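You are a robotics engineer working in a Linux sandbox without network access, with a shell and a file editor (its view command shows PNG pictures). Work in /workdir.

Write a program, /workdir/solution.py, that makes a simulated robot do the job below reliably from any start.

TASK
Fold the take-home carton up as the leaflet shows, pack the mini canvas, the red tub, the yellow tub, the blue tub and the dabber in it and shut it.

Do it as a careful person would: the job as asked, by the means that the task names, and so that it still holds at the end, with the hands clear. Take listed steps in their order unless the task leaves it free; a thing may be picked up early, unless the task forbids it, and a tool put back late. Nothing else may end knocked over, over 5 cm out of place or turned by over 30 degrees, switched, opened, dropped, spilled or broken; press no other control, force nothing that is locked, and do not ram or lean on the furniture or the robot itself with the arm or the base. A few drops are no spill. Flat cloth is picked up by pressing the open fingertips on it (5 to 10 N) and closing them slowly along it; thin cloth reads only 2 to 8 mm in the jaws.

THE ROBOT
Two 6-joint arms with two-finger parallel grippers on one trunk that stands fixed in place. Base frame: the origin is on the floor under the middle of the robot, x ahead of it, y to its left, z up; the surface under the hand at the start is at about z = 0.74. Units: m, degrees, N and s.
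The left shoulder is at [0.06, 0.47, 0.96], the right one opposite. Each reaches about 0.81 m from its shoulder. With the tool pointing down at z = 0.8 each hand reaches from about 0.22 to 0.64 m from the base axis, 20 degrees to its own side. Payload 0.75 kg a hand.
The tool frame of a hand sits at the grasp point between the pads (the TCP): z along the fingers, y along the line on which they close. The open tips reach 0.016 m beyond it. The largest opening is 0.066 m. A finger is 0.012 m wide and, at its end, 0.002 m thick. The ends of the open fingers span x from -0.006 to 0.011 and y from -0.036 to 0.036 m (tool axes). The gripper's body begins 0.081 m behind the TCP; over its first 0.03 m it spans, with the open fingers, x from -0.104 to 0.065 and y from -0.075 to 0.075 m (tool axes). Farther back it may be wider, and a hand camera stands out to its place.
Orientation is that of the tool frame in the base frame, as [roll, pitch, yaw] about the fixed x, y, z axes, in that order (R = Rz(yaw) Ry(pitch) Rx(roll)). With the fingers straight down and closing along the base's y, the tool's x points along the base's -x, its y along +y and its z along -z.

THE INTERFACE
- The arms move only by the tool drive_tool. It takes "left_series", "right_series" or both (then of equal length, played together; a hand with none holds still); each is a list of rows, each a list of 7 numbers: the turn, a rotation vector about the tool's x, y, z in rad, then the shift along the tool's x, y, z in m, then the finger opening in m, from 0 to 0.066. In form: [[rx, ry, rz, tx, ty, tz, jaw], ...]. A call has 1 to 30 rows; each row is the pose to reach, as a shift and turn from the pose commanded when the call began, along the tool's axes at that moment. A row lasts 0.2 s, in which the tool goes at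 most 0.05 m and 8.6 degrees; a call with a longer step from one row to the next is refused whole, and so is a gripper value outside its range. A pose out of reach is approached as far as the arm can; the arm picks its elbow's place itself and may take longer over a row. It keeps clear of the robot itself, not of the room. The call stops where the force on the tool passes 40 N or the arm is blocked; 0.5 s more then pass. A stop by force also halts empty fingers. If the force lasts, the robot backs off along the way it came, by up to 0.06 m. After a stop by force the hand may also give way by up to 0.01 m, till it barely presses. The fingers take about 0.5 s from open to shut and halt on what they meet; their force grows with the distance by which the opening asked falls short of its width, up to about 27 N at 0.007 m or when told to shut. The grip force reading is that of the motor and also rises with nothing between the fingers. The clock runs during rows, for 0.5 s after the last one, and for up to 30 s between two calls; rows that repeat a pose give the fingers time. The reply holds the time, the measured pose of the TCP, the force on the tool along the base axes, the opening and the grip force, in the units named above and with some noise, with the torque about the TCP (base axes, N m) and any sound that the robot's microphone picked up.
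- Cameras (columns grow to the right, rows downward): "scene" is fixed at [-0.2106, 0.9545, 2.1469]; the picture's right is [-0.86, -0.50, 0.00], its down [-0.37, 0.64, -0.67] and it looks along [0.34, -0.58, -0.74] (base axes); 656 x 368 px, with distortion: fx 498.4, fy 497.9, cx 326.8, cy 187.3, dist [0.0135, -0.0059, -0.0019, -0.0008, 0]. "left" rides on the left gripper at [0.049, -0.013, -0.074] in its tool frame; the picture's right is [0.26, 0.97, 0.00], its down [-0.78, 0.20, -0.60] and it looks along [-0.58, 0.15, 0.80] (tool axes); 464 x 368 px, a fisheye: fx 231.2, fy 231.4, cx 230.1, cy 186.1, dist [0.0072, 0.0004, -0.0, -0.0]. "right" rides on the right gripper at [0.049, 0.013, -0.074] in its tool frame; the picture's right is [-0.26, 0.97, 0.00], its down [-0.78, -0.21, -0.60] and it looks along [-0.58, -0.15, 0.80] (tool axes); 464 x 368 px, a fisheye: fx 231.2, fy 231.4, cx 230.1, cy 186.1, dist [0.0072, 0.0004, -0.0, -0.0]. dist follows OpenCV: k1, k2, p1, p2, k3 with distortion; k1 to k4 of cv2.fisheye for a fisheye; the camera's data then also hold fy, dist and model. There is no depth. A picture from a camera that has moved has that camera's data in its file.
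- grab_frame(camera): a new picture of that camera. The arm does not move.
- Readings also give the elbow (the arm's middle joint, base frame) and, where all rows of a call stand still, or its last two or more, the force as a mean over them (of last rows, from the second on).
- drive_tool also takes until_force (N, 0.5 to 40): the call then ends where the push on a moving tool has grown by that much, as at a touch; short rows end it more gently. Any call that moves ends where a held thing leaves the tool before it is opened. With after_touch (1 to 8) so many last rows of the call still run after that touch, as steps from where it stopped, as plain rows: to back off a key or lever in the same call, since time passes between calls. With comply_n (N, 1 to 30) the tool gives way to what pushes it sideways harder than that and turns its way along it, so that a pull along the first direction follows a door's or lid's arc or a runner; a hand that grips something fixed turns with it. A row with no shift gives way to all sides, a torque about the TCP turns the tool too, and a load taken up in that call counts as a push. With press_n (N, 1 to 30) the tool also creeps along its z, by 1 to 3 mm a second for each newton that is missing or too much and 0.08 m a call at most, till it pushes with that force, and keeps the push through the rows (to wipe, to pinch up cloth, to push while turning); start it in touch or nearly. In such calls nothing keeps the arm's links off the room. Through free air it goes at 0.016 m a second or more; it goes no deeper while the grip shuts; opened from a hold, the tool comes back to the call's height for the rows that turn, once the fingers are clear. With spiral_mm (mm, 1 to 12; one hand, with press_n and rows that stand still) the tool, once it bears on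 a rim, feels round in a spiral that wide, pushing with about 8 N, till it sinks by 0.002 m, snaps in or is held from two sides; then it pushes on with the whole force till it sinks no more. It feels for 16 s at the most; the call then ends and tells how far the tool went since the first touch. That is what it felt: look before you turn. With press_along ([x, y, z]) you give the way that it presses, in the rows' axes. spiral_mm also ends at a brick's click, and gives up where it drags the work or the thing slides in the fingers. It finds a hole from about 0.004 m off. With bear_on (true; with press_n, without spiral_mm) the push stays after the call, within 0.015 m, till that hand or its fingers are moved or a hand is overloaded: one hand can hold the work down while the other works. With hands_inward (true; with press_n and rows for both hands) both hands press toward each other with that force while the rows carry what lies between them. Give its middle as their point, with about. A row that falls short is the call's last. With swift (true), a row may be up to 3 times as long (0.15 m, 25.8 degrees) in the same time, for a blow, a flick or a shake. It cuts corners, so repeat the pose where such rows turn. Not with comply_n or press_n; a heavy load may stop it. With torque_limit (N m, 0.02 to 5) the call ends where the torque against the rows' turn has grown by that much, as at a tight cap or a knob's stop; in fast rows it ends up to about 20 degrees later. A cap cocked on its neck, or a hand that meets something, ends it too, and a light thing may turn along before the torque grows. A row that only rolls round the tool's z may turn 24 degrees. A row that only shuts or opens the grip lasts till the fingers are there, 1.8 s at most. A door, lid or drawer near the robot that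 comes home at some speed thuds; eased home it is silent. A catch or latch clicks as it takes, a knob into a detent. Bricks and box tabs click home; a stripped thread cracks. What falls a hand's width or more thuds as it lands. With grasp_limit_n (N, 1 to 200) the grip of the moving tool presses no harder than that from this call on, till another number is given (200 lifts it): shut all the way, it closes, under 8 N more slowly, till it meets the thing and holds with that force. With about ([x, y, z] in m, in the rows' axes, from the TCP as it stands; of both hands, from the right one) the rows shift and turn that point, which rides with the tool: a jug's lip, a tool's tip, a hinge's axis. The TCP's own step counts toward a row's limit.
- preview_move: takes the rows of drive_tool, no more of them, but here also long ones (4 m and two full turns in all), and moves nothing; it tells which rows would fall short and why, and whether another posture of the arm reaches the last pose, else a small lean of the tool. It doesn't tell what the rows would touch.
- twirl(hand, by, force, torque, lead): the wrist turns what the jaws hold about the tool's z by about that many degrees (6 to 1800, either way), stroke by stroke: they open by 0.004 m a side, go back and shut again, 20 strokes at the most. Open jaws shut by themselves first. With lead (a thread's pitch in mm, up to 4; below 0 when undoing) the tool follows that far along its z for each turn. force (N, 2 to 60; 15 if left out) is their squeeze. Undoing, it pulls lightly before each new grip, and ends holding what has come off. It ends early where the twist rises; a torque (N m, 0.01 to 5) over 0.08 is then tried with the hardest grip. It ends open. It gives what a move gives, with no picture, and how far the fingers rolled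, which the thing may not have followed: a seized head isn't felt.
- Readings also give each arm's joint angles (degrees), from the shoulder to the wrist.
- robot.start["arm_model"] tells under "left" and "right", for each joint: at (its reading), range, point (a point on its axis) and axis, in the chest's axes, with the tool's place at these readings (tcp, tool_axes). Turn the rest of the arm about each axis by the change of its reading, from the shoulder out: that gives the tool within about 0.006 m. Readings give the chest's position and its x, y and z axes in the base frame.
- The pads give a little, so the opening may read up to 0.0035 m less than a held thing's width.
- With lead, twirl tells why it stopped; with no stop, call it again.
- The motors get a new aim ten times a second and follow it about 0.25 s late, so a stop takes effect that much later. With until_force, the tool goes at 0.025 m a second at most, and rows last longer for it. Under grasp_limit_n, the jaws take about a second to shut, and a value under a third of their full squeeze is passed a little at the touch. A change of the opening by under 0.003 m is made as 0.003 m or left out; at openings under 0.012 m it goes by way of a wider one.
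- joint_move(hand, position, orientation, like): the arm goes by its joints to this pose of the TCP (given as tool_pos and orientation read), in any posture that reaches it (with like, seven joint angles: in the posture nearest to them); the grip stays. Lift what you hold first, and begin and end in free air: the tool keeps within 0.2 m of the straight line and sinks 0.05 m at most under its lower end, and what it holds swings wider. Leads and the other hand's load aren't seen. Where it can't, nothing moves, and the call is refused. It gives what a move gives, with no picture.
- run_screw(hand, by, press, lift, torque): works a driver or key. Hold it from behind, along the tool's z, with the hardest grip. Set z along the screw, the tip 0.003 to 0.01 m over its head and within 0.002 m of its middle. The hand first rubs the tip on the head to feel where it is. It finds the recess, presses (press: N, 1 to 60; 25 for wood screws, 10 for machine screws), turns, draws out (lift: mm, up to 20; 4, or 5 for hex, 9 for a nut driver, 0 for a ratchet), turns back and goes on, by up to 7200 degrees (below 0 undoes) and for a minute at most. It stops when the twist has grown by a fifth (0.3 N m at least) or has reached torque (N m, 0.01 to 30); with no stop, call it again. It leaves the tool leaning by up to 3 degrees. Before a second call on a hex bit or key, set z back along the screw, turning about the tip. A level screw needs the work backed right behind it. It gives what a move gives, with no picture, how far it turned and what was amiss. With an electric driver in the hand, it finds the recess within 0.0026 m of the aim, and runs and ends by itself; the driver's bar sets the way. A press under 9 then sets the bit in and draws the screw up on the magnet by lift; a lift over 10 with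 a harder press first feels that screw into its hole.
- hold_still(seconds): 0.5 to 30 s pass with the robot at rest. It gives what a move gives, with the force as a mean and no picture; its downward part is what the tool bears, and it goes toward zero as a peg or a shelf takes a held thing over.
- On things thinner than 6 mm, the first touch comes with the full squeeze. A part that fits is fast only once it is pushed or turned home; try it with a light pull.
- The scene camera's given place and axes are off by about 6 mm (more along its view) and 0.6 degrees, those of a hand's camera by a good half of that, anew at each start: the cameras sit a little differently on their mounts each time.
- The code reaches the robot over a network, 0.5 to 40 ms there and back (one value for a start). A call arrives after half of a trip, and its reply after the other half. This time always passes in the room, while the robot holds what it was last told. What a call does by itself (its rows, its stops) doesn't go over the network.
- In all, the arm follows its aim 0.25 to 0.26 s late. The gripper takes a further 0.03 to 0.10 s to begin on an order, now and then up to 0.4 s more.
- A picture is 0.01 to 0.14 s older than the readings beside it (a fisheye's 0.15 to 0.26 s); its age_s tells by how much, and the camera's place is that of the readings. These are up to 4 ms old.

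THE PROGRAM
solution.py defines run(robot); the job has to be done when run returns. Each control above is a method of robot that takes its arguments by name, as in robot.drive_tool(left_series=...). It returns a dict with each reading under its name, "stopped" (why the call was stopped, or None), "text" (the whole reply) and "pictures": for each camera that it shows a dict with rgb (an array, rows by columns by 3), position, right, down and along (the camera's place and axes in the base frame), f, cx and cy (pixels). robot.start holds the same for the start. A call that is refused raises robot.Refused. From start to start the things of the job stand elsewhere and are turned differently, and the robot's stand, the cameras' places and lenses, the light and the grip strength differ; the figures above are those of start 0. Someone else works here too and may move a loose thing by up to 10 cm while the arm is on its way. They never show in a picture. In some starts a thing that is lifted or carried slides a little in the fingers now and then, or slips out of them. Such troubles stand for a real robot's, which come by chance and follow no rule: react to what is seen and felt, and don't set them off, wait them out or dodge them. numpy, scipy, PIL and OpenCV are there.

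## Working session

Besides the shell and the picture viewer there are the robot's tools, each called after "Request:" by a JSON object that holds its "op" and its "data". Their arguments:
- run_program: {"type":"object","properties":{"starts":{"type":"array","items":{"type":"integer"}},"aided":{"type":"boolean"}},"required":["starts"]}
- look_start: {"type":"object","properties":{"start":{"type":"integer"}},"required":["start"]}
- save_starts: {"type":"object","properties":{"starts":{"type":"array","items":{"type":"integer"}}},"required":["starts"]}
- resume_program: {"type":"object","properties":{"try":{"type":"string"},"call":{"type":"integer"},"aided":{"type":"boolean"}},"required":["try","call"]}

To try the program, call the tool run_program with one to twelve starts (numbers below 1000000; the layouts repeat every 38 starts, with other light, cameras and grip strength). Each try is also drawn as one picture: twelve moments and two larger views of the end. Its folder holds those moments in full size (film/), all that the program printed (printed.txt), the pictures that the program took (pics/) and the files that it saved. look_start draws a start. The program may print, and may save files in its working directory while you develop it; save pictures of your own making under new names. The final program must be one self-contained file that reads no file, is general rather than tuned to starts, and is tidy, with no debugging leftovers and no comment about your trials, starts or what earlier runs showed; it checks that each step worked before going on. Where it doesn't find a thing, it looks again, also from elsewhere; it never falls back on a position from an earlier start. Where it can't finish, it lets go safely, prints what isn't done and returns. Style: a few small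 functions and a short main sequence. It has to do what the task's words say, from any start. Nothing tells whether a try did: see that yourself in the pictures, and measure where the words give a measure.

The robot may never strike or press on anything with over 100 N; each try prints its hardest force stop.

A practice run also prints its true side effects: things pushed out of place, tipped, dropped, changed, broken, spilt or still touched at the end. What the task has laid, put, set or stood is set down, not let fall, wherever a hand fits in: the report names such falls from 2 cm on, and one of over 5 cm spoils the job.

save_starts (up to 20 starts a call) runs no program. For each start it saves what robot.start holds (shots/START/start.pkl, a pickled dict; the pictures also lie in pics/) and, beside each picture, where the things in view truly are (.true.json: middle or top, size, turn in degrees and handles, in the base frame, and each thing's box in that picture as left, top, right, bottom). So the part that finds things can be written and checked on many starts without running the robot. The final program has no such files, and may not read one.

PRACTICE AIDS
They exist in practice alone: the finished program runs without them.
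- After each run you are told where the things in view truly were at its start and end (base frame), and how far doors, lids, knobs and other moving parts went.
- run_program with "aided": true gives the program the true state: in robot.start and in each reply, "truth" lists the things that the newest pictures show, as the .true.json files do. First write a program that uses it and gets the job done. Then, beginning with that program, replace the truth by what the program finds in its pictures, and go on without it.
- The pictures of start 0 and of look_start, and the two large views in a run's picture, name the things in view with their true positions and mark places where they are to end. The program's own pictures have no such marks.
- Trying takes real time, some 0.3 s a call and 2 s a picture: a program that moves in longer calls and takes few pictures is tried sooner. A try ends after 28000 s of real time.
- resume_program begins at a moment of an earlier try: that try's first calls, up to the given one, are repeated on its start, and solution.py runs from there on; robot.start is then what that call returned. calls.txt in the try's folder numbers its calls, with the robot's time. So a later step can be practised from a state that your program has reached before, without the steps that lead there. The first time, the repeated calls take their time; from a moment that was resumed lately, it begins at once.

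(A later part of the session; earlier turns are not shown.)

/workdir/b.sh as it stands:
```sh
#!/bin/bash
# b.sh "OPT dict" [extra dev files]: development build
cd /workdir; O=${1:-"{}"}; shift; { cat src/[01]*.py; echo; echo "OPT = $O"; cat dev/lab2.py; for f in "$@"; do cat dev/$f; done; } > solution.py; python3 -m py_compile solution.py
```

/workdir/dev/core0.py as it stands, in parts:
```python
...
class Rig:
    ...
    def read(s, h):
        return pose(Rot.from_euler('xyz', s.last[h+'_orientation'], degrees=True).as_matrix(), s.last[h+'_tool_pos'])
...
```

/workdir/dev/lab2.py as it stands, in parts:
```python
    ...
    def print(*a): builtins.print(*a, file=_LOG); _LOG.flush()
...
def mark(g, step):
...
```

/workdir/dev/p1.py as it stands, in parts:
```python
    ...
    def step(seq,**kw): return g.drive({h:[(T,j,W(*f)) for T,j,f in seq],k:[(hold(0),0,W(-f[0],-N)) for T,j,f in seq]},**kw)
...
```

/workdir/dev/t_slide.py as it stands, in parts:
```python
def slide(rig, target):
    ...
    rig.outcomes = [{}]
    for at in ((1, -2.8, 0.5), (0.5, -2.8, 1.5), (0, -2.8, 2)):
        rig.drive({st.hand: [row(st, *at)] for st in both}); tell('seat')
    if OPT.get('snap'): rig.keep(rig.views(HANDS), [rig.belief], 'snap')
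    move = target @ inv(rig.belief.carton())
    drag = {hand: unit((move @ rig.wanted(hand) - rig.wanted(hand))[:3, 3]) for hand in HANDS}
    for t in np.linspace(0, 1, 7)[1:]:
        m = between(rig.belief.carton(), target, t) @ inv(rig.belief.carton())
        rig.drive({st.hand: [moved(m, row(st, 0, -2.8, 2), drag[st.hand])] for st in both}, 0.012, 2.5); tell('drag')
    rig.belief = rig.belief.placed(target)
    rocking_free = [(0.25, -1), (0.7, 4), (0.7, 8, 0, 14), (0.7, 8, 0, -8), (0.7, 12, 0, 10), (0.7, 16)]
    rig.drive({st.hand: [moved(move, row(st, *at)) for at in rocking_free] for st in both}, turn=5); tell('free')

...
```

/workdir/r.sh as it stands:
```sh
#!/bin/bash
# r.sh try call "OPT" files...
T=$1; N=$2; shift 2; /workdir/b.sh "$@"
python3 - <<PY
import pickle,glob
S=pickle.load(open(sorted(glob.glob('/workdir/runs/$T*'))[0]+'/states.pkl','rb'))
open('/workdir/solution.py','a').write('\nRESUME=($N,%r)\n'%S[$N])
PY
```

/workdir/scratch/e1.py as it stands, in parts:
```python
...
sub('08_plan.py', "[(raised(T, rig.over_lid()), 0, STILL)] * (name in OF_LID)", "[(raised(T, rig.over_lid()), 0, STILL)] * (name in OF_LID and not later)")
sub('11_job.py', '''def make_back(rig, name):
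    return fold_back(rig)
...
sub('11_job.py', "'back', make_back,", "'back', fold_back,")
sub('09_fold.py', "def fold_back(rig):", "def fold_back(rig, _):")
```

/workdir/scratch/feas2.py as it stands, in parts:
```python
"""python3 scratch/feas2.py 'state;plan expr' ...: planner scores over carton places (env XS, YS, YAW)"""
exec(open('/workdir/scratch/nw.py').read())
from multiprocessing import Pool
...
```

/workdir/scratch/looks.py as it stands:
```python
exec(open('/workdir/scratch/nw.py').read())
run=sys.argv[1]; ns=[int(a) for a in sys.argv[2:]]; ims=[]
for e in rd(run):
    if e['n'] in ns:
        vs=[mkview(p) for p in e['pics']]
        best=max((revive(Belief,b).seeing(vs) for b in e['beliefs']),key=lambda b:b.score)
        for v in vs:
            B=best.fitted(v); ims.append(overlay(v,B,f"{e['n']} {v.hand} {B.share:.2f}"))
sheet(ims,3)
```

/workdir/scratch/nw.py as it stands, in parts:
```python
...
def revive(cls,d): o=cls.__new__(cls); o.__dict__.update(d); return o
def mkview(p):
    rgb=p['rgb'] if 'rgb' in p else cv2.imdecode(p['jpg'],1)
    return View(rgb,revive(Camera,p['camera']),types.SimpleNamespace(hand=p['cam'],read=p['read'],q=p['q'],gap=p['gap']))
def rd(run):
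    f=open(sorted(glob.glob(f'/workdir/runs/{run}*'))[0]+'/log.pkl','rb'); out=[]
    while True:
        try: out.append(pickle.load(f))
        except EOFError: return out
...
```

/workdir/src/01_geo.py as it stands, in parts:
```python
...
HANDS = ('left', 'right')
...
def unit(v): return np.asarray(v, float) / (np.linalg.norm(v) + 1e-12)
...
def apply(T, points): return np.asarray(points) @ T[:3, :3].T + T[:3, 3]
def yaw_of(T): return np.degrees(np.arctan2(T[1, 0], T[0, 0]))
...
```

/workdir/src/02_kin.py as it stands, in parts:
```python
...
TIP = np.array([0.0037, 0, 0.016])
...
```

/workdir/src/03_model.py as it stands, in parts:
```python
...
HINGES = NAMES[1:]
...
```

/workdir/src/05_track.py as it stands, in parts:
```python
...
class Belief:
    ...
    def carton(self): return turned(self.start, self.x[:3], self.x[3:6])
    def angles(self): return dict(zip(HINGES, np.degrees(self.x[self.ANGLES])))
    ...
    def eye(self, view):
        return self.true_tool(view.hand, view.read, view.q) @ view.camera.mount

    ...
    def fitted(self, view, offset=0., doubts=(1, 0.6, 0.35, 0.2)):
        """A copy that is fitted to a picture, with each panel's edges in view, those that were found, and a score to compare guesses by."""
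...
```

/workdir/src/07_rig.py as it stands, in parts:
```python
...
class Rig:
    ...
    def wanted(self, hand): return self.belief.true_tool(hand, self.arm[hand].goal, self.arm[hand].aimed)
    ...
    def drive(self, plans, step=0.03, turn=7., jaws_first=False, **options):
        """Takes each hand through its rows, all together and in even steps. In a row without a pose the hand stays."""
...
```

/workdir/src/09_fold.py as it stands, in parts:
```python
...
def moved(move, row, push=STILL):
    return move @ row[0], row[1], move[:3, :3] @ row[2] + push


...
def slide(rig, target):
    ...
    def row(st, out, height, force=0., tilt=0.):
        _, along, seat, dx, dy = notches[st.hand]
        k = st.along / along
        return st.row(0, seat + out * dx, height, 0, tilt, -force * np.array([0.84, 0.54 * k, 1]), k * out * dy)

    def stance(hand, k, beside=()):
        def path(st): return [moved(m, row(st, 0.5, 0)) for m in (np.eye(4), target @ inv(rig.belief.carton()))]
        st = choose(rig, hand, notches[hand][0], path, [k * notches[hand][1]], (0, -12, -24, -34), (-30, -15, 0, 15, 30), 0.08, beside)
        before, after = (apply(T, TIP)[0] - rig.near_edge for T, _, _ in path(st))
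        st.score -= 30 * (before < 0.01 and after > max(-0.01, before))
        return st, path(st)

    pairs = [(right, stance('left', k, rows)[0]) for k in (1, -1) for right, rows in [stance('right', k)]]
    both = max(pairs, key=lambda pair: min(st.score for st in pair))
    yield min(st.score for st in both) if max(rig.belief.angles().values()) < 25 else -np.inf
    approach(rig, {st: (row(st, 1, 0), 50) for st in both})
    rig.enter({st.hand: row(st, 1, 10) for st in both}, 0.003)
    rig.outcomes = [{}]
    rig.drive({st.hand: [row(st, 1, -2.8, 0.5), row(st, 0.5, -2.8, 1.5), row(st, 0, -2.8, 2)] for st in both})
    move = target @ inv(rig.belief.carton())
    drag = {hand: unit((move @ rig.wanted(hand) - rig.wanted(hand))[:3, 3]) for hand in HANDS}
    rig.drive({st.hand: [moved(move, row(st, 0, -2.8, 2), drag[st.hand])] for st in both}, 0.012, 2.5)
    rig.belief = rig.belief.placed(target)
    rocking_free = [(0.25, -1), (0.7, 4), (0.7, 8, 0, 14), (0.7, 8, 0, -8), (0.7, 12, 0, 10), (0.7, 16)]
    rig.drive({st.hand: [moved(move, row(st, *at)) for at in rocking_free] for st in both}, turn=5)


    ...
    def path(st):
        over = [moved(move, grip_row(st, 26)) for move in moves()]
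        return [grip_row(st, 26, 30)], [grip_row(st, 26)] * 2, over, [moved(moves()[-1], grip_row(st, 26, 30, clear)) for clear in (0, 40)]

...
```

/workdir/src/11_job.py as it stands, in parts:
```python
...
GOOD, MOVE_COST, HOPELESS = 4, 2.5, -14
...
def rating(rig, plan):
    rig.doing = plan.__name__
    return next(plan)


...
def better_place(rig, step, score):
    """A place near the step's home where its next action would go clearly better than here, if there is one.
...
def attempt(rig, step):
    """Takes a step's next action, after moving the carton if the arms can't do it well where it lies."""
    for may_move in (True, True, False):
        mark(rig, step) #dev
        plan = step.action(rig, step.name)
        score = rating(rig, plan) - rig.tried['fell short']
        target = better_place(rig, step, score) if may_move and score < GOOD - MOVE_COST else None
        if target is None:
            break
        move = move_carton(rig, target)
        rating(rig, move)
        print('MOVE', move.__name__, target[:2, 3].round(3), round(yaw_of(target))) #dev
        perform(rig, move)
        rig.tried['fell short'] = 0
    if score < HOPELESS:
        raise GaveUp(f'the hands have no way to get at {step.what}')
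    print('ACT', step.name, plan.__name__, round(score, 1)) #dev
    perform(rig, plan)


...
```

```bash
cd /workdir && cat runs/073*/log.txt | cut -c1-260
```

```text
 stances front r along 95 lean 30 tilt 0 side -1 score 9.4; back l along -104 lean 0 tilt 0 side 1 score 14.2;
 see 9 rl 0.94 0.89x103 0.94x276 
 #11 entered | l [-120.9  160.     9.5] e[-1.2  1.2 -3.6] F[ 5. -9. -4.] | r [ 103.9 -175.2   10.5] e[ 1.2 -4.6 -4.4] F[ 8.  5. -5.] [0.465, -0.055, 0.741] 29.0
 #12 seat | l [-117.7  160.2   -0.9] e[ 1.4  3.  -1.2] F[-3.  5.  5.] | r [ 103.1 -176.2    1.8] e[ 1.  -5.8 -0.3] F[-11.  -6.   6.] [0.465, -0.055, 0.741] 29.0
 #13 seat | l [-106.8  153.7   -0.4] e[ 4.7  2.3 -0.6] F[-5.  9.  3.] | r [ 100.3 -171.1    1.8] e[ 3.1 -6.2 -0.4] F[15.  7. -4.] [0.465, -0.055, 0.742] 29.0
 #14 seat | l [-98.6 148.9  -1. ] e[ 4.7  1.7 -1.2] F[-6.  8.  2.] | r [  95.3 -162.2    2.1] e[ 1.4 -4.4 -0.1] F[10.  3. -1.] [0.465, -0.055, 0.742] 29.0
 #17 drag | l [-92.5 147.7   0.8] e[3.5 1.6 0.6] F[  4. -10.  -3.] | r [  94.8 -156.8    1.9] e[-4.2  5.7 -0.3] F[12.  6. -5.] [0.441, -0.048, 0.742] 23.0
 #18 drag | l [-91.5 148.3   0.9] e[4.5 0.4 0.8] F[ 5. -9. -5.] | r [  94.1 -157.     2.2] e[-3.2  5.2  0. ] F[10.  6. -5.] [0.423, -0.044, 0.742] 16.0
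 #19 drag | l [-87.7 151.4   2.1] e[ 3.4 -1.   2. ] F[ 4. -8. -4.] | r [  92.4 -155.4    3.5] e[-3.   7.2  1.1] F[ 9.  6. -6.] [0.403, -0.041, 0.742] 10.0
 #20 drag | l [-83.2 159.6   2.3] e[ 3.5 -2.6  2.3] F[ 4. -8. -4.] | r [  79.3 -155.8    4.8] e[-1.8  7.4  2.4] F[ 8.  5. -5.] [0.389, -0.04, 0.742] 6.0
 #21 drag | l [-80.7 176.3   2.4] e[ 2.6 -2.1  2.4] F[ 5. -7. -4.] | r [  40.4 -157.5    6.9] e[-2.   7.9  4.5] F[ 5.  6. -5.] [0.388, -0.04, 0.742] 6.0
 #22 drag | l [-77.3 189.5   2.6] e[ 2.4 -2.3  2.7] F[ 4. -7. -5.] | r [   1.7 -156.5    7.6] e[0.2 8.6 5.2] F[ 5.  6. -6.] [0.388, -0.04, 0.742] 6.0
 #23 free | l [-86.6 200.2  23.3] e[ 1.9 -1.5  4.6] F[ 3. -7. -4.] | r [  10.2 -173.4   28.7] e[6.5 3.3 7.4] F[ 5.  8. -5.] [0.388, -0.04, 0.742] 6.0
 see 27 lr 0.34 0.41x208 0.12x62 mm+39 yaw-21
UPSET 27 the carton does not look as expected
 see 32 lr 0.93 0.96x212 0.93x433 
  -> 32 t=30 [ 0.389 -0.041] 5  
 stances front r along -95 lean -30 tilt 0 side -1 score 10.0; back l along 104 lean -15 tilt 0 side 1 score 13.3;
 see 35 rl 0.89 0.83x129 0.89x243 
 #36 entered | l [128.1 158.2  11.9] e[ 0.3  0.3 -1.9] F[ 1. -2.  3.] | r [-109.5 -165.4   16. ] e[-1.6  1.9  0.5] F[2. 2. 3.] [0.388, -0.04, 0.742] 6.0
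 #37 seat | l [127.4 158.9  -0.4] e[-0.5  0.9 -1.4] F[-2.  1.  8.] | r [-110.1 -165.7    1.5] e[-2.2  1.5 -1.1] F[-4. -4.  5.] [0.388, -0.04, 0.742] 6.0
 #38 seat | l [124.2 158.1  -0.1] e[ 4.2  5.  -1.1] F[11. -4. -1.] | r [-103.9 -157.4    1.9] e[-0.7  3.4 -0.7] F[-7. -6.  3.] [0.388, -0.04, 0.742] 6.0
 #39 seat | l [109.8 148.3  -0.2] e[-0.1 -0.9 -1.2] F[10. -6. -3.] | r [ -95.6 -153.7    2. ] e[-1.5  4.4 -0.6] F[-6. -6.  3.] [0.386, -0.038, 0.742] 5.0
 #42 drag | l [110.4 147.8  -0.2] e[-2.2 -3.6 -1.2] F[-7. 11.  5.] | r [ -95.2 -152.4    1.8] e[-1.5  2.4 -0.8] F[ 6.  3. -6.] [0.378, -0.039, 0.742] 2.0
 #43 drag | l [110.6 147.5   0. ] e[-3.8 -5.8 -1. ] F[-9. 12.  9.] | r [ -94.9 -145.8    3.1] e[-0.4  5.1  0.6] F[ 7.  3. -6.] [0.371, -0.04, 0.742] -1.0
 #44 drag | l [110.7 148.   -0.4] e[-4.4 -4.5 -1.4] F[-11.  13.  11.] | r [ -95.4 -144.9    2.7] e[1.3 5.  0.2] F[ 7.  5. -5.] [0.365, -0.038, 0.742] -4.0
 #45 drag | l [111.5 146.8  -0.2] e[-4.5 -3.7 -1.3] F[-11.  14.  10.] | r [ -96.5 -145.     3. ] e[2.  5.  0.6] F[ 7.  5. -5.] [0.359, -0.035, 0.742] -7.0
 #46 drag | l [109.4 148.8  -0.2] e[-4.5 -2.5 -1.3] F[-12.  14.   9.] | r [ -96.  -145.6    3.7] e[2.1 5.2 1.4] F[ 6.  5. -6.] [0.353, -0.033, 0.742] -11.0
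 #47 drag | l [109.4 148.8  -0.1] e[-4.  -1.2 -1.2] F[-10.  15.  10.] | r [ -97.7 -144.9    3.2] e[3.4 5.1 0.9] F[ 6.  5. -5.] [0.348, -0.031, 0.742] -14.0
 #48 free | l [125.1 156.3  16.6] e[-0.1 -0.3 -3.3] F[ 10. -10.  -5.] | r [-105.1 -156.4   24.9] e[1.9 3.1 3.7] F[ 5.  6. -5.] [0.348, -0.031, 0.742] -14.0
 see 52 lr 0.87 0.95x130 0.87x324 
  -> 52 t=50 [ 0.349 -0.032] -15  
== mark 52 end
```

```bash
cd /workdir && sed -i "s/drag\[st.hand\])\] for st in both}, 0.012, 2.5); tell/OPT.get('drag', 1) * drag[st.hand])] for st in both}, 0.012, 2.5); tell/" dev/t_slide.py && ./r.sh 072_start235 6 "dict(log=1,to=(.35,-.03,-15),down=2.5,drag=3,n=1)" t_slide.py
```

```text
(no output)
```

Request:
{"op": "resume_program", "data": {"try": "072_start235", "call": 6, "aided": true}}

```text
start 235: the program ran to its end; ended at 27 s after 21 calls; force stops 0; side effects: none; picture: runs/074_start235/film.png
truly, at the start (base frame, m): take-home carton middle [0.465, -0.055, 0.741], turned 29.0 degrees; mini canvas middle [0.42, -0.318, 0.754], turned 60.0 degrees; take-home carton inside top [0.464, -0.053, 0.743], turned 29.0 degrees; red tub middle [0.566, 0.543, 0.756], turned 127.0 degrees; yellow tub middle [0.508, 0.499, 0.756], turned 167.0 degrees; blue tub middle [0.451, 0.455, 0.756], turned -153.0 degrees; dabber middle [0.518, -0.379, 0.754], turned 150.0 degrees; take-home carton left side middle [0.364, -0.111, 0.741], turned to 0.0 degrees (shut 90.0, open 0.0); take-home carton left back ear middle [0.305, -0.007, 0.741], turned to 0.0 degrees (shut 90.0, open 0.0); take-home carton lid middle [0.349, 0.151, 0.741], turned to -0.0 degrees (shut 90.0, open 0.0); take-home carton lid flap middle [0.295, 0.248, 0.741], turned to 0.0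 degrees (shut 90.0, open 0.0); take-home carton right lid wing middle [0.44, 0.206, 0.741], turned to 0.0 degrees (shut 90.0, open 0.0); take-home carton back wall middle [0.406, 0.05, 0.741], turned to -0.0 degrees (shut 90.0, open 0.0); take-home carton left front ear middle [0.424, -0.218, 0.741], turned to -0.0 degrees (shut 90.0, open 0.0); take-home carton left lid wing middle [0.255, 0.102, 0.741], turned to 0.0 degrees (shut 90.0, open 0.0); take-home carton front wall middle [0.524, -0.16, 0.741], turned to -0.0 degrees (shut 90.0, open 0.0)
truly, at the end (base frame, m): take-home carton middle [0.345, -0.021, 0.742], turned -13.0 degrees; mini canvas middle [0.417, -0.322, 0.754], turned 62.0 degrees; take-home carton inside top [0.346, -0.019, 0.743], turned -13.0 degrees; red tub middle [0.566, 0.543, 0.756], turned 127.0 degrees; yellow tub middle [0.508, 0.499, 0.756], turned 167.0 degrees; blue tub middle [0.451, 0.455, 0.756], turned -153.0 degrees; dabber middle [0.517, -0.38, 0.754], turned 152.0 degrees; take-home carton left lid wing middle [0.296, 0.236, 0.742], turned to 0.0 degrees (shut 90.0, open 0.0); take-home carton lid flap middle [0.423, 0.317, 0.742], turned to 0.0 degrees (shut 90.0, open 0.0); canvas board middle [0.47, -0.35, 0.749], turned 62.0 degrees; take-home carton inner wall middle [0.306, -0.192, 0.742], turned to 0.0 degrees (shut 90.0, open 0.0); take-home carton lid middle [0.398, 0.209, 0.742], turned to -0.0 degrees (shut 90.0, open 0.0); take-home carton wall top middle [0.312, -0.165, 0.741], turned to -0.0 degrees (shut 90.0, open 0.0); take-home carton front wall middle [0.318, -0.139, 0.742], turned to -0.0 degrees (shut 90.0, open 0.0); take-home carton right front ear middle [0.43, -0.166, 0.742], turned to 0.1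 degrees (shut 90.0, open 0.0); take-home carton left back ear middle [0.26, 0.122, 0.742], turned to 0.0 degrees (shut 90.0, open 0.0)
truly, parts that move: take-home carton left side turns from 90 (shut) to 0 (open) degrees: 0 at the start, 0 to 0 on the way, 0 at the end; take-home carton left back ear turns from 90 (shut) to 0 (open) degrees: 0 at the start, 0 to 0 on the way, 0 at the end; take-home carton lid turns from 90 (shut) to 0 (open) degrees: -0 at the start, -0 to -0 on the way, -0 at the end; take-home carton lid flap turns from 90 (shut) to 0 (open) degrees: 0 at the start, 0 to 0 on the way, 0 at the end; take-home carton right lid wing turns from 90 (shut) to 0 (open) degrees: 0 at the start, 0 to 0 on the way, 0 at the end; take-home carton back wall turns from 90 (shut) to 0 (open) degrees: -0 at the start, -0 to -0 on the way, 0 at the end; take-home carton left front ear turns from 90 (shut) to 0 (open) degrees: -0 at the start, -0 to -0 on the way, -0 at the end; take-home carton left lid wing turns from 90 (shut) to 0 (open) degrees: 0 at the start, 0 to 0 on the way, 0 at the end
```

```bash
cd /workdir && cat runs/074*/log.txt | cut -c1-260
```

```text
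 stances front r along 95 lean 30 tilt 0 side -1 score 9.4; back l along -104 lean 0 tilt 0 side 1 score 14.2;
 see 9 rl 0.94 0.89x103 0.94x276 
 #11 entered | l [-120.   160.4   10.4] e[-0.5  2.  -2.7] F[ 0. -1. -1.] | r [ 102.4 -174.3    8.8] e[-0.4 -4.4 -6.1] F[11.  7. -5.] [0.465, -0.055, 0.741] 29.0
 #12 seat | l [-117.7  161.5   -0.9] e[ 1.   4.  -1.2] F[-5.  8.  9.] | r [ 103.2 -173.6    1.9] e[-0.2 -3.5 -0.2] F[-2. -1.  6.] [0.465, -0.055, 0.741] 29.0
 #13 seat | l [-116.8  158.4   -1.1] e[-6.   1.3 -1.3] F[-11.  14.  11.] | r [  99.4 -171.1    1.8] e[ 2.5 -6.6 -0.4] F[15.  7. -1.] [0.465, -0.055, 0.741] 29.0
 #14 seat | l [-114.6  154.2   -0.9] e[-11.4  -1.8  -1. ] F[-13.  12.  11.] | r [  94.7 -167.6    1.9] e[ 3.7 -9.3 -0.3] F[14.  4.  0.] [0.465, -0.055, 0.741] 29.0
 #15 drag | l [-94.4 149.   -0.7] e[ 3.1  4.4 -0.9] F[  4. -10.   0.] | r [  94.5 -156.1    1.8] e[-6.5  3.8 -0.3] F[12.  6.  2.] [0.441, -0.048, 0.742] 22.0
 #16 drag | l [-94.2 149.5  -0.8] e[ 3.7  3.8 -0.9] F[  3. -10.  -1.] | r [  93.7 -156.6    1.8] e[-5.8  4.3 -0.4] F[10.  5.  2.] [0.423, -0.043, 0.742] 15.0
 #17 drag | l [-93.5 149.   -0.6] e[ 2.9  3.3 -0.6] F[ 3. -8. -0.] | r [  94.4 -158.     1.8] e[-5.3  5.1 -0.5] F[ 9.  5. -1.] [0.403, -0.037, 0.742] 8.0
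 #18 drag | l [-93.4 149.5  -0.6] e[ 2.1  1.9 -0.5] F[ 3. -7.  0.] | r [  94.3 -158.8    1.6] e[-4.8  4.2 -0.8] F[ 8.  5. -3.] [0.384, -0.033, 0.742] 1.0
 #19 drag | l [-92.6 150.5  -1. ] e[ 0.9  2.2 -0.9] F[ 3. -6.  0.] | r [  93.5 -159.3    1.9] e[-6.2  4.4 -0.6] F[ 6.  5. -4.] [0.364, -0.028, 0.742] -6.0
 #20 drag | l [-92.7 150.3  -0.6] e[ 0.6  2.3 -0.4] F[ 4. -7.  0.] | r [  94.3 -160.2    2.3] e[-3.9  5.  -0.1] F[ 6.  5. -5.] [0.346, -0.022, 0.742] -13.0
 #21 free | l [-100.5  151.3   22.7] e[ 2.2 -2.5  4. ] F[ 4. -7. -4.] | r [ 112.6 -170.7   28.7] e[6.7 2.1 7.4] F[ 5.  6. -5.] [0.345, -0.021, 0.742] -13.0
 see 25 lr 0.95 0.95x225 0.95x290 
  -> 25 t=25 [ 0.346 -0.023] -14  
== mark 25 end
```

```bash
cd /workdir && cat > scratch/e2.py <<'EOF'
import sys
sys.path.insert(0,'scratch'); from ed import sub
sub('09_fold.py', """    drag = {hand: unit((move @ rig.wanted(hand) - rig.wanted(hand))[:3, 3]) for hand in HANDS}
    rig.drive({st.hand: [moved(move, row(st, 0, -2.8, 2), drag[st.hand])] for st in both}, 0.012, 2.5)
""", """    rig.drive({st.hand: dragging(st, move) for st in both}, 0.012, 2.5)
""")
sub('09_fold.py', """    pairs = [(right, stance('left', k, rows)[0])""", """    def dragging(st, move):
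        seated = row(st, 0, -2.8, 2)
        start, end = apply(seated[0], TIP), apply(move @ seated[0], TIP)
        push = (2.5 * unit(end - start) - 3 * Z) if end[0] > rig.near_edge + 0.01 else unit(end - start)
        return [moved(np.eye(4), seated, push), moved(move, seated, push)]

    pairs = [(right, stance('left', k, rows)[0])""")
sub('11_job.py', """    for may_move in (True, True, False):
        mark(rig, step) #dev
        plan = step.action(rig, step.name)
        score = rating(rig, plan) - rig.tried['fell short']
        target = better_place(rig, step, score) if may_move and score < GOOD - MOVE_COST else None
""", """    for enough in (GOOD - MOVE_COST,) * 2 + (-3, -6, HOPELESS, HOPELESS, -np.inf):
        mark(rig, step) #dev
        plan = step.action(rig, step.name)
        score = rating(rig, plan) - rig.tried['fell short']
        target = better_place(rig, step, score) if score < enough else None
""")
EOF
python3 scratch/e2.py
sh() { awk -v a=$2 -v b=$3 '/^== mark/{on=($3>=a && $3<b)} on' runs/$1/log.txt | cut -c1-230; }
sh 072_start228 430 470; echo; sh 072_start231 440 480; echo; sh 072_start238 340 375
```

```text
== mark 450 wingL
ACT wingL lift 2.9
 stances wingL r along 190 lean -30 tilt 0 side -1 score 2.9;
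 see 452 r 0.85 0.85x253 bearR+4 mm+10
 stances wingL l along 220 lean 0 tilt -7 side -1 score 3.3;
 see 459 l 0.68 0.68x158 bearR+4 mm+8
   !! 460 left hand out of reach: row 2 (row 2: the arm would meet the robot's body; short by 0.009 m and 0.0 degrees)
UPSET 460 a pose was out of reach
 see 469 lr 0.88 0.88x139 0.88x317 top+9 inner-9
  -> 469 t=629 [ 0.363 -0.137] -2 top=90(80) inner=90(99)  tilt 0
== mark 469 wingL
 here 0.8; (0,0,0) 3.9 (-1,0,0) 3.8 (0,-1,0) 3.9 (-1,-1,0) 3.8 (0,-1,1) -3.2 (1,-1,0) 3.9 (0,-2,0) 4.0 (-1,-2,0) 3.8 (0,-2,-1) 3.9 (0,-2,1) -3.2
MOVE haul [ 0.39  -0.175] -1
 stances sideR r along 20 lean 8 tilt 0 side 1 score 13.8;
 see 471 r 0.80 0.80x192 top+9 inner-9
 see 478 lr 0.90 0.00x0 0.90x218 top+9 inner-9 mm+7
  -> 478 t=650 [ 0.385 -0.173] -1 top=90(80) inner=90(99)  tilt 0

== mark 446 wingL
 here -0.0; (0,0,0) 0.1 (-1,0,0) 0.1 (0,-1,0) 0.1 (0,0,-1) -0.3 (0,0,1) -2.3 (0,1,0) -3.2 (1,0,0) -1.6 (-1,-1,0) 2.9 (-1,-1,-1) 1.9 (-1,-1,1) 3.0
MOVE haul [ 0.428 -0.155] 9
 stances sideL r along 20 lean 8 tilt 0 side 1 score 14.3;
 see 448 r 0.83 0.83x171 top+8 inner-9
 see 456 lr 0.75 0.33x6 0.75x204 top+8 inner-9 bearL+4
  -> 456 t=650 [ 0.427 -0.155] 9 top=89(81) inner=89(98)  tilt 0
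== mark 456 wingL
ACT wingL lift 3.1
 stances wingL r along 190 lean -30 tilt 0 side -1 score 3.1;
 see 458 r 0.78 0.78x234 bearR+4
 stances wingL l along 220 lean 0 tilt -7 side -1 score 3.5;
 see 463 l 0.74 0.74x163 bearR+4
 see 466 l 0.75 0.75x116 
   !! 470 right hand out of reach: row 3 (row 3: the arm would meet the other arm; short by 0.007 m and 1.0 degrees)
UPSET 470 a pose was out of reach
   !! 472 left hand out of reach: row 4 (row 4: the arm would meet the other arm; short by 0.027 m and 1.0 degrees)
   !! 473 right hand out of reach: row 1 (row 1: the arm would meet the other arm; short by 0.038 m and 5.0 degrees)
 see 482 lr 0.85 0.92x111 0.85x288 top+9 inner-8
  -> 482 t=682 [ 0.42 -0.16] 1 top=90(81) inner=90(98) wingL=26(24)  tilt 0

== mark 345 wingR
 here -1.1; (0,0,0) 1.3 (-1,0,0) 4.7
MOVE haul [ 0.37  -0.135] -1
 stances sideL l along 45 lean 8 tilt 0 side 1 score 13.9;
 see 347 l 0.91 0.91x133 top+11 inner-7
 see 355 lr 0.86 0.85x133 0.86x172 top+10 inner-9
  -> 355 t=482 [ 0.412 -0.053] -6 top=90(80) inner=90(99)  tilt 0
== mark 355 wingR
 here -1.9; (0,0,0) 2.3 (-1,0,0) 4.7
MOVE haul [ 0.37  -0.135] -1
 stances sideL r along 20 lean -8 tilt 0 side 1 score 14.1;
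 see 357 r 0.74 0.74x171 top+10 inner-9
 see 365 lr 0.73 0.38x9 0.73x191 top+10 inner-9 back+6
  -> 365 t=498 [ 0.371 -0.135] -1 top=90(80) inner=90(99) back=39(33)  tilt 0
== mark 365 wingR
ACT wingR lift 4.9
 stances wingR r along 205 lean 15 tilt 30 side -1 score 4.9;
 see 367 r 0.20 0.20x99 back+6
 see 367 r 0.61 0.61x82 back+5 mm+23
   !! 368 right hand out of reach: row 6 (row 6: the arm would meet the robot's body; short by 0.005 m and 0.0 degrees)
UPSET 368 a pose was out of reach
 see 375 lr 0.62 0.33x134 0.62x314 top+9 inner-9 wingL+4
  -> 375 t=510 [ 0.368 -0.137] -1 top=89(80) inner=89(99) back=32(nan)  tilt 0
```

```bash
cd /workdir && sh() { awk -v a=$2 -v b=$3 '/^== mark/{on=($3>=a && $3<b)} on' runs/$1/log.txt | cut -c1-230; }
sh 072_start233 530 660; grep -c "tipped tilt" runs/072*/log.txt; grep -h "MOVE haul" -A3 runs/072_start233/log.txt | grep -c .
```

```text
== mark 542 flap
ACT flap lift 5.9
 stances flap r along 20 lean 0 tilt 30 side 1 score 5.9;
 see 544 r 0.84 0.84x119 
 stances flap l along 0 lean 0 tilt -7 side 1 score 9.3;
 see 550 l 0.83 0.83x68 back+4
 see 553 l 0.82 0.82x56 back+4
 #557 edge /16 | l [2 333  3] e[2 -2 0] F[-4 18 12] gap 65.5/8 | hold 34 | | [0.387, -0.166, 0.786] -1.0 28
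   !! 558 stopped in row 16 (right hand): the force on the tool passed its limit at 40 N ; 
UPSET 558 stopped in row 16 (right hand): the force on the tool passed its limit at 40 N (the readings are from after the stop); the commanded pose is now the measured one
 see 567 lr 0.86 0.84x107 0.86x307 top+10 inner-9
  -> 567 t=782 [ 0.383 -0.176] -1 top=90(80) inner=90(99)  tilt 0
== mark 567 flap
ACT flap lift 5.7
 stances flap r along 0 lean 15 tilt 30 side 1 score 5.7;
 see 569 r 0.90 0.90x179 
 stances flap l along 0 lean 0 tilt -7 side -1 score 9.0;
 see 575 l 0.79 0.79x78 
 see 578 l 0.70 0.70x46 
 #582 edge /18 | l [1 332  4] e[1 -3 1] F[-9 24 14] gap 66.0/8 | hold 38 | | [0.386, -0.17, 0.786] -2.0 28
UPSET 583 stopped in row 13 (right hand): the force on the tool passed its limit at 43 N (the readings are from after the stop); the commanded pose is now the measured one
 see 592 lr 0.88 0.84x96 0.88x299 top+10 inner-9 flap+4
  -> 592 t=818 [ 0.382 -0.181] -1 top=90(80) inner=90(99) flap=5(1)  tilt 0
== mark 592 flap
ACT flap lift 6.9
 stances flap r along 0 lean -42 tilt 0 side -1 score 6.9;
 see 594 r 0.91 0.91x228 
 stances flap l along 0 lean 0 tilt -7 side 1 score 9.2;
 see 599 l 0.82 0.82x70 
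 see 602 l 0.82 0.82x54 
 #606 edge /17 | l [-0 333  6] e[-1 -2 2] F[-7 19 12] gap 64.7/6 | hold 39 | | [0.387, -0.172, 0.787] -1.0 28
UPSET 607 stopped in row 12 (right hand): the force on the tool passed its limit at 40 N (the readings are from after the stop); the commanded pose is now the measured one
 see 616 lr 0.84 0.87x107 0.84x307 top+10 inner-9 flap+4
  -> 616 t=851 [ 0.384 -0.182] -1 top=90(80) inner=90(99) back=29(nan)  tilt 0
== mark 616 flap
ACT flap lift 7.2
 stances flap r along 20 lean 0 tilt 30 side 1 score 7.2;
 see 618 r 0.89 0.89x119 flap+4
 stances flap l along 0 lean 0 tilt -7 side -1 score 8.8;
 see 624 l 0.76 0.76x71 
 see 627 l 0.78 0.78x54 
 #631 edge /14 | l [1 332  5] e[1 -3 1] F[-5 18 15] gap 65.8/8 | hold 30 | back=26 | [0.387, -0.178, 0.784] -1.0 26
 #632 up /14 | l [1 332 10] e[1 -1 -5] F[-2 16 -7] gap 66.0/9 | hold 29 | flap=7 | [0.387, -0.178, 0.784] -1.0 26
 #633 up 33 0.8 6 /14 | l [1 329 21] e[1 -1 -2] F[-7 21 -3] gap 66.0/9 | hold 28 | flap=23 | [0.387, -0.178, 0.784] -1.0 26
 #634 up 42 1.1 2 /14 | l [1 328 24] e[1 1 -3] F[-5 19 -1] gap 65.5/8 | hold 31 | flap=30 | [0.387, -0.178, 0.784] -1.0 26
 see 638 l 0.68 0.68x38 
 #641 edge /16 | l [1 333  4] e[1 -1 1] F[-6 18 16] gap 65.5/8 | hold 31 | flap=10 | [0.387, -0.178, 0.784] -1.0 26
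 #642 up /16 | l [1 332  6] e[1 -1 -3] F[-5 15 -4] gap 65.3/7 | hold 31 | | [0.387, -0.178, 0.784] -1.0 26
 #643 up 32 0.5 4 /16 | l [1 328 17] e[1 -1 -0] F[-7 17 -1] gap 65.5/8 | hold 29 | flap=28 | [0.387, -0.178, 0.784] -1.0 26
 #644 up 49 0.6 0 /16 | l [2 312 32] e[2 -10  6] F[0 5 -5] gap 62.9/2 | hold 29 | flap=66 | [0.387, -0.178, 0.784] -1.0 26
 #645 up 66 -1.7 0 /16 | l [2 310 30] e[2 -2 0] F[-6 9 3] gap 62.7/2 | hold 26 | flap=68 | [0.387, -0.178, 0.784] -1.0 26
 #646 up 83 -2.0 0 /16 | l [3 304 29] e[3 2 -1] F[-7 10 2] gap 62.9/2 | hold 26 | flap=76 | [0.387, -0.178, 0.784] -1.0 26
 #647 up 98 -1.5 4 /16 | l [3 299 30] e[3 3 -1] F[-8 12 5] gap 63.2/3 | hold 27 | flap=86 | [0.387, -0.178, 0.784] -1.0 26
 #648 up 98 -0.8 5 /16 | l [3 296 30] e[3 1 -1] F[-8 11 3] gap 63.2/2 | hold 27 | flap=92 | [0.387, -0.178, 0.784] -1.0 26
 see 653 lr 0.86 0.83x157 0.86x227 
 see 657 lr 0.88 0.00x0 0.88x138 
  -> 657 t=905 [ 0.386 -0.185] -1 flap=51(49)  tilt 0
DONE 2 905
== mark 657 mini canvas
ACT mini canvas search 4
 see 660 lr 0.83 0.00x0 0.83x104 top+10 inner-9
 sighted mini canvas 0.11 [0.33   0.2325 0.74  ] 90 true [0.42, -0.386, 0.754] 2.0
 sighted mini canvas 0.68 [ 0.42   -0.3825  0.746 ] 0 true [0.42, -0.386, 0.754] 2.0
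 sighted red tub 0.50 [0.3775 0.4725 0.746 ] 0 true [0.386, 0.469, 0.756] 177.0
 sighted red tub -0.04 [ 0.42   -0.4025  0.746 ] 0 true [0.386, 0.469, 0.756] 177.0
 sighted yellow tub 0.51 [0.3725 0.3975 0.746 ] 0 true [0.382, 0.397, 0.756] -143.0
 sighted yellow tub 0.04 [ 0.4175 -0.3975  0.746 ] 0 true [0.382, 0.397, 0.756] -143.0
 sighted blue tub 0.44 [0.37  0.325 0.746] 0 true [0.378, 0.325, 0.756] -103.0
 sighted blue tub -0.05 [ 0.305 -0.47   0.74 ] 0 true [0.378, 0.325, 0.756] -103.0
 sighted dabber 0.13 [0.2625 0.2225 0.74  ] 126 true [0.419, -0.501, 0.754] 92.0
 sighted dabber 0.59 [ 0.4225 -0.4975  0.746 ] 96 true [0.419, -0.501, 0.754] 92.0
  -> 660 t=907 [ 0.386 -0.185] -1 top=90(80) inner=90(99)  tilt 0
runs/072_start228/log.txt:1
runs/072_start229/log.txt:1
runs/072_start230/log.txt:1
runs/072_start231/log.txt:1
runs/072_start232/log.txt:2
runs/072_start233/log.txt:2
runs/072_start234/log.txt:1
runs/072_start235/log.txt:0
runs/072_start236/log.txt:1
runs/072_start237/log.txt:1
runs/072_start238/log.txt:1
runs/072_start239/log.txt:1
29
```

```bash
cd /workdir && python3 scratch/looks.py 072_start238 355 365 367 375; for d in runs/072_*; do awk '/^== mark/{s=$4} /^ see/{ if ((s~/wing|flap|back/) && ($4<0.7 || $0~/mm\+(1[2-9]|[2-9][0-9])/)) print FILENAME, s, $0}' $d/log.txt; done | cut -c1-150
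```

```text
runs/072_start228/log.txt back  see 371 lr 0.68 0.65x160 0.68x180 top+10 inner-9 bearL+4 mm+9
runs/072_start228/log.txt wingR  see 381 lr 0.68 0.34x6 0.68x193 top+10 inner-9 back+4 mm+10
runs/072_start228/log.txt wingR  see 393 r 0.33 0.33x101 lid+6 mm+10
runs/072_start228/log.txt wingR  see 435 l 0.69 0.69x74 back+4 mm+9
runs/072_start228/log.txt wingL  see 459 l 0.68 0.68x158 bearR+4 mm+8
runs/072_start228/log.txt wingL  see 488 l 0.68 0.68x53 mm+11
runs/072_start230/log.txt wingR  see 445 l 0.68 0.68x68 inner-6 back+4
runs/072_start230/log.txt wingL  see 470 l 0.65 0.65x123 bearR+4
runs/072_start231/log.txt back  see 352 lr 0.64 0.65x36 0.64x186 top+8 inner-8
runs/072_start231/log.txt wingL  see 542 lr 0.68 0.30x7 0.68x123 
runs/072_start233/log.txt wingL  see 494 l 0.59 0.59x54 inner-9 back+6 mm+9
runs/072_start233/log.txt wingL  see 494 l 0.61 0.61x54 inner-9 back+6 mm+9
runs/072_start233/log.txt flap  see 638 l 0.68 0.68x38 
runs/072_start234/log.txt wingL  see 428 l 0.67 0.67x105 bearR+4
runs/072_start236/log.txt wingL  see 435 l 0.68 0.68x57 
runs/072_start237/log.txt back  see 348 lr 0.65 0.65x143 0.00x0 top+10 inner-8
runs/072_start237/log.txt wingR  see 423 l 0.68 0.68x68 back+4
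runs/072_start237/log.txt wingL  see 449 l 0.64 0.64x55 
runs/072_start237/log.txt wingL  see 449 l 0.65 0.65x55 
runs/072_start238/log.txt back  see 345 lr 0.66 0.66x174 0.00x0 top+10 inner-7
runs/072_start238/log.txt wingR  see 367 r 0.20 0.20x99 back+6
runs/072_start238/log.txt wingR  see 367 r 0.61 0.61x82 back+5 mm+23
runs/072_start238/log.txt wingR  see 375 lr 0.62 0.33x134 0.62x314 top+9 inner-9 wingL+4
```

View /workdir/scratch/a.png

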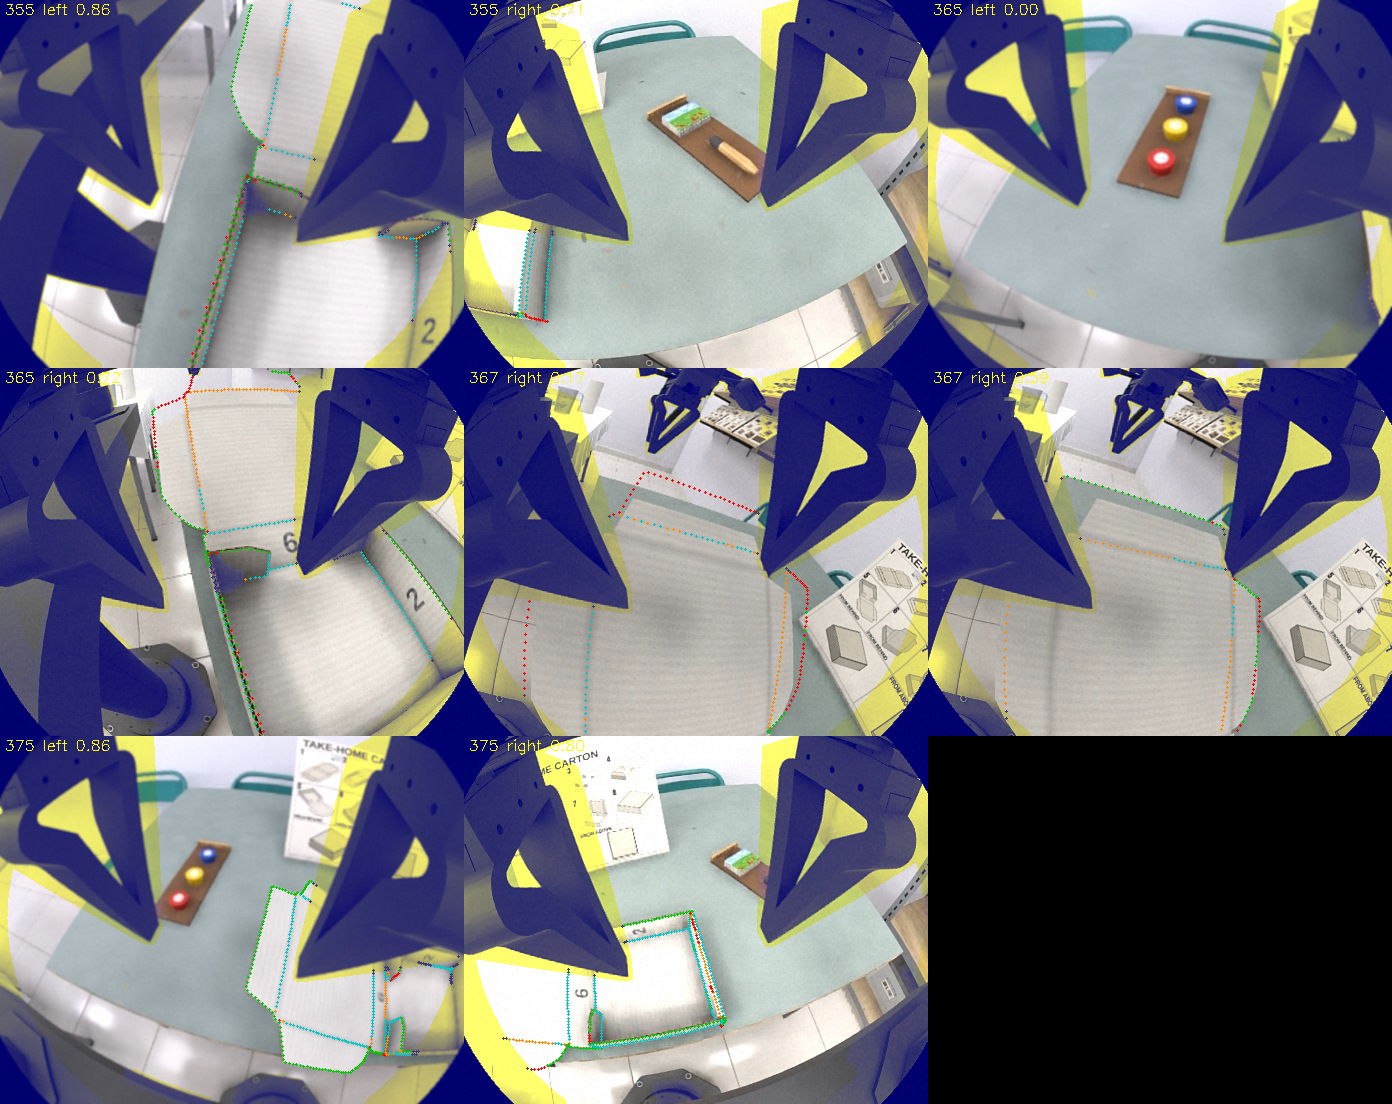

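```bash
cd /workdir && cat > scratch/t1.py <<'EOF'
exec(open('/workdir/scratch/nw.py').read())
E={e['n']:e for e in rd('072_start238')}
for n in (357,365):
    e=E[n]; vs=[mkview(p) for p in e['pics']]
    t=e['truth']; print(n, {k:t[k].get('now') for k in ('back','lid','flap','wingL','wingR') if k in t}, t['carton']['centre'], t['carton']['yaw'])
    for b in e['beliefs']:
        B=revive(Belief,b); print(' prior', {k:round(B.angles()[k],1) for k in ('back','lid','flap','wingL','wingR')}, np.degrees(np.sqrt(np.diag(B.P)[6+HINGES.index('back')])).round(1), B.carton()[:2,3].round(3))
        for d in (0,-5,5):
            off=np.zeros(50); off[6+HINGES.index('back')]=np.radians(d)
            for v in vs:
                F=B.fitted(v,off); print('  ',d,v.hand,round(F.share,2),round(F.score,1),{k:round(F.angles()[k],1) for k in ('back','lid','flap','wingL','wingR')},F.carton()[:2,3].round(3), round(yaw_of(F.carton()),1))
EOF
python3 scratch/t1.py; grep -h -A4 "^ACT back" runs/072_*/log.txt | grep -c . ; for d in runs/072_*; do echo $d $(grep "^  -> " $d/log.txt | grep -n "tilt" | head -9 | sed 's/.*\(back=[0-9]*([0-9na]*)\).*\(tilt [0-9]*\)/\1 \2/; s/.* \(tilt [0-9None]*\)/\1/' | tr '\n' ';'); done
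```

```text
357 {'back': 33.2, 'flap': 0.0} [0.41, -0.054, 0.741] -6.0
 prior {'back': np.float64(32.7), 'lid': np.float64(-0.9), 'flap': np.float64(1.5), 'wingL': np.float64(2.7), 'wingR': np.float64(0.6)} 1.6 [ 0.412 -0.053]
   0 right 0.74 100.6 {'back': np.float64(33.8), 'lid': np.float64(-2.0), 'flap': np.float64(1.7), 'wingL': np.float64(3.0), 'wingR': np.float64(0.6)} [ 0.412 -0.052] -5.6
   -5 right 0.75 101.5 {'back': np.float64(33.8), 'lid': np.float64(-2.0), 'flap': np.float64(1.7), 'wingL': np.float64(3.0), 'wingR': np.float64(0.6)} [ 0.412 -0.052] -5.6
   5 right 0.75 101.5 {'back': np.float64(33.8), 'lid': np.float64(-2.0), 'flap': np.float64(1.7), 'wingL': np.float64(3.0), 'wingR': np.float64(0.6)} [ 0.412 -0.052] -5.6
365 {'back': 33.1, 'flap': 0.0} [0.368, -0.136, 0.741] -1.0
 prior {'back': np.float64(33.8), 'lid': np.float64(-2.0), 'flap': np.float64(1.7), 'wingL': np.float64(3.0), 'wingR': np.float64(0.6)} 2.5 [ 0.37  -0.135]
   0 left 0.34 1.8 {'back': np.float64(33.5), 'lid': np.float64(-2.3), 'flap': np.float64(1.3), 'wingL': np.float64(3.0), 'wingR': np.float64(0.6)} [ 0.37  -0.135] -1.1
   0 right 0.72 99.1 {'back': np.float64(38.6), 'lid': np.float64(2.0), 'flap': np.float64(2.0), 'wingL': np.float64(3.4), 'wingR': np.float64(0.6)} [ 0.371 -0.135] -0.7
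   -5 left 0.34 1.8 {'back': np.float64(33.5), 'lid': np.float64(-2.3), 'flap': np.float64(1.3), 'wingL': np.float64(3.0), 'wingR': np.float64(0.6)} [ 0.37  -0.135] -1.1
   -5 right 0.73 101.1 {'back': np.float64(38.8), 'lid': np.float64(1.6), 'flap': np.float64(1.9), 'wingL': np.float64(3.6), 'wingR': np.float64(0.6)} [ 0.371 -0.135] -0.5
   5 left 0.0 0.0 {'back': np.float64(33.8), 'lid': np.float64(-2.0), 'flap': np.float64(1.7), 'wingL': np.float64(3.0), 'wingR': np.float64(0.6)} [ 0.37  -0.135] -1.0
   5 right 0.72 98.1 {'back': np.float64(38.6), 'lid': np.float64(1.9), 'flap': np.float64(2.0), 'wingL': np.float64(3.4), 'wingR': np.float64(0.6)} [ 0.371 -0.135] -0.7
65
runs/072_start228 tilt 33;tilt 0;tilt 0;tilt 0;tilt 0;tilt 0;tilt 0;tilt 0;tilt 0;
runs/072_start229 tilt 33;tilt 0;tilt 0;tilt 0;tilt 0;tilt 0;tilt 0;tilt 0;tilt 0;
runs/072_start230 tilt 34;tilt 0;tilt 0;tilt 0;tilt 0;tilt 0;tilt 0;tilt 0;tilt 0;
runs/072_start231 tilt 34;tilt 0;tilt 0;tilt 0;tilt 0;tilt 0;tilt 0;tilt 0;tilt 0;
runs/072_start232 tilt 33;tilt 32;tilt 0;tilt 0;tilt 0;tilt 0;tilt 0;tilt 0;tilt 0;
runs/072_start233 tilt 34;tilt 32;tilt 0;tilt 0;tilt 0;tilt 0;tilt 0;tilt 0;tilt 0;
runs/072_start234 tilt 33;tilt 0;tilt 0;tilt 0;tilt 0;tilt 0;tilt 0;tilt 0;tilt 0;
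runs/072_start235
runs/072_start236 tilt 33;tilt 0;tilt 0;tilt 0;tilt 0;tilt 0;tilt 0;tilt 0;tilt 0;
runs/072_start237 tilt 33;tilt 0;tilt 0;tilt 0;tilt 0;tilt 0;tilt 0;tilt 0;tilt 0;
runs/072_start238 tilt 34;tilt 0;tilt 0;tilt 0;tilt 0;tilt 0;tilt 0;tilt 0;tilt 0;
runs/072_start239 tilt 33;tilt 0;tilt 0;tilt 0;tilt 0;tilt 0;tilt 0;tilt 0;tilt 0;
```

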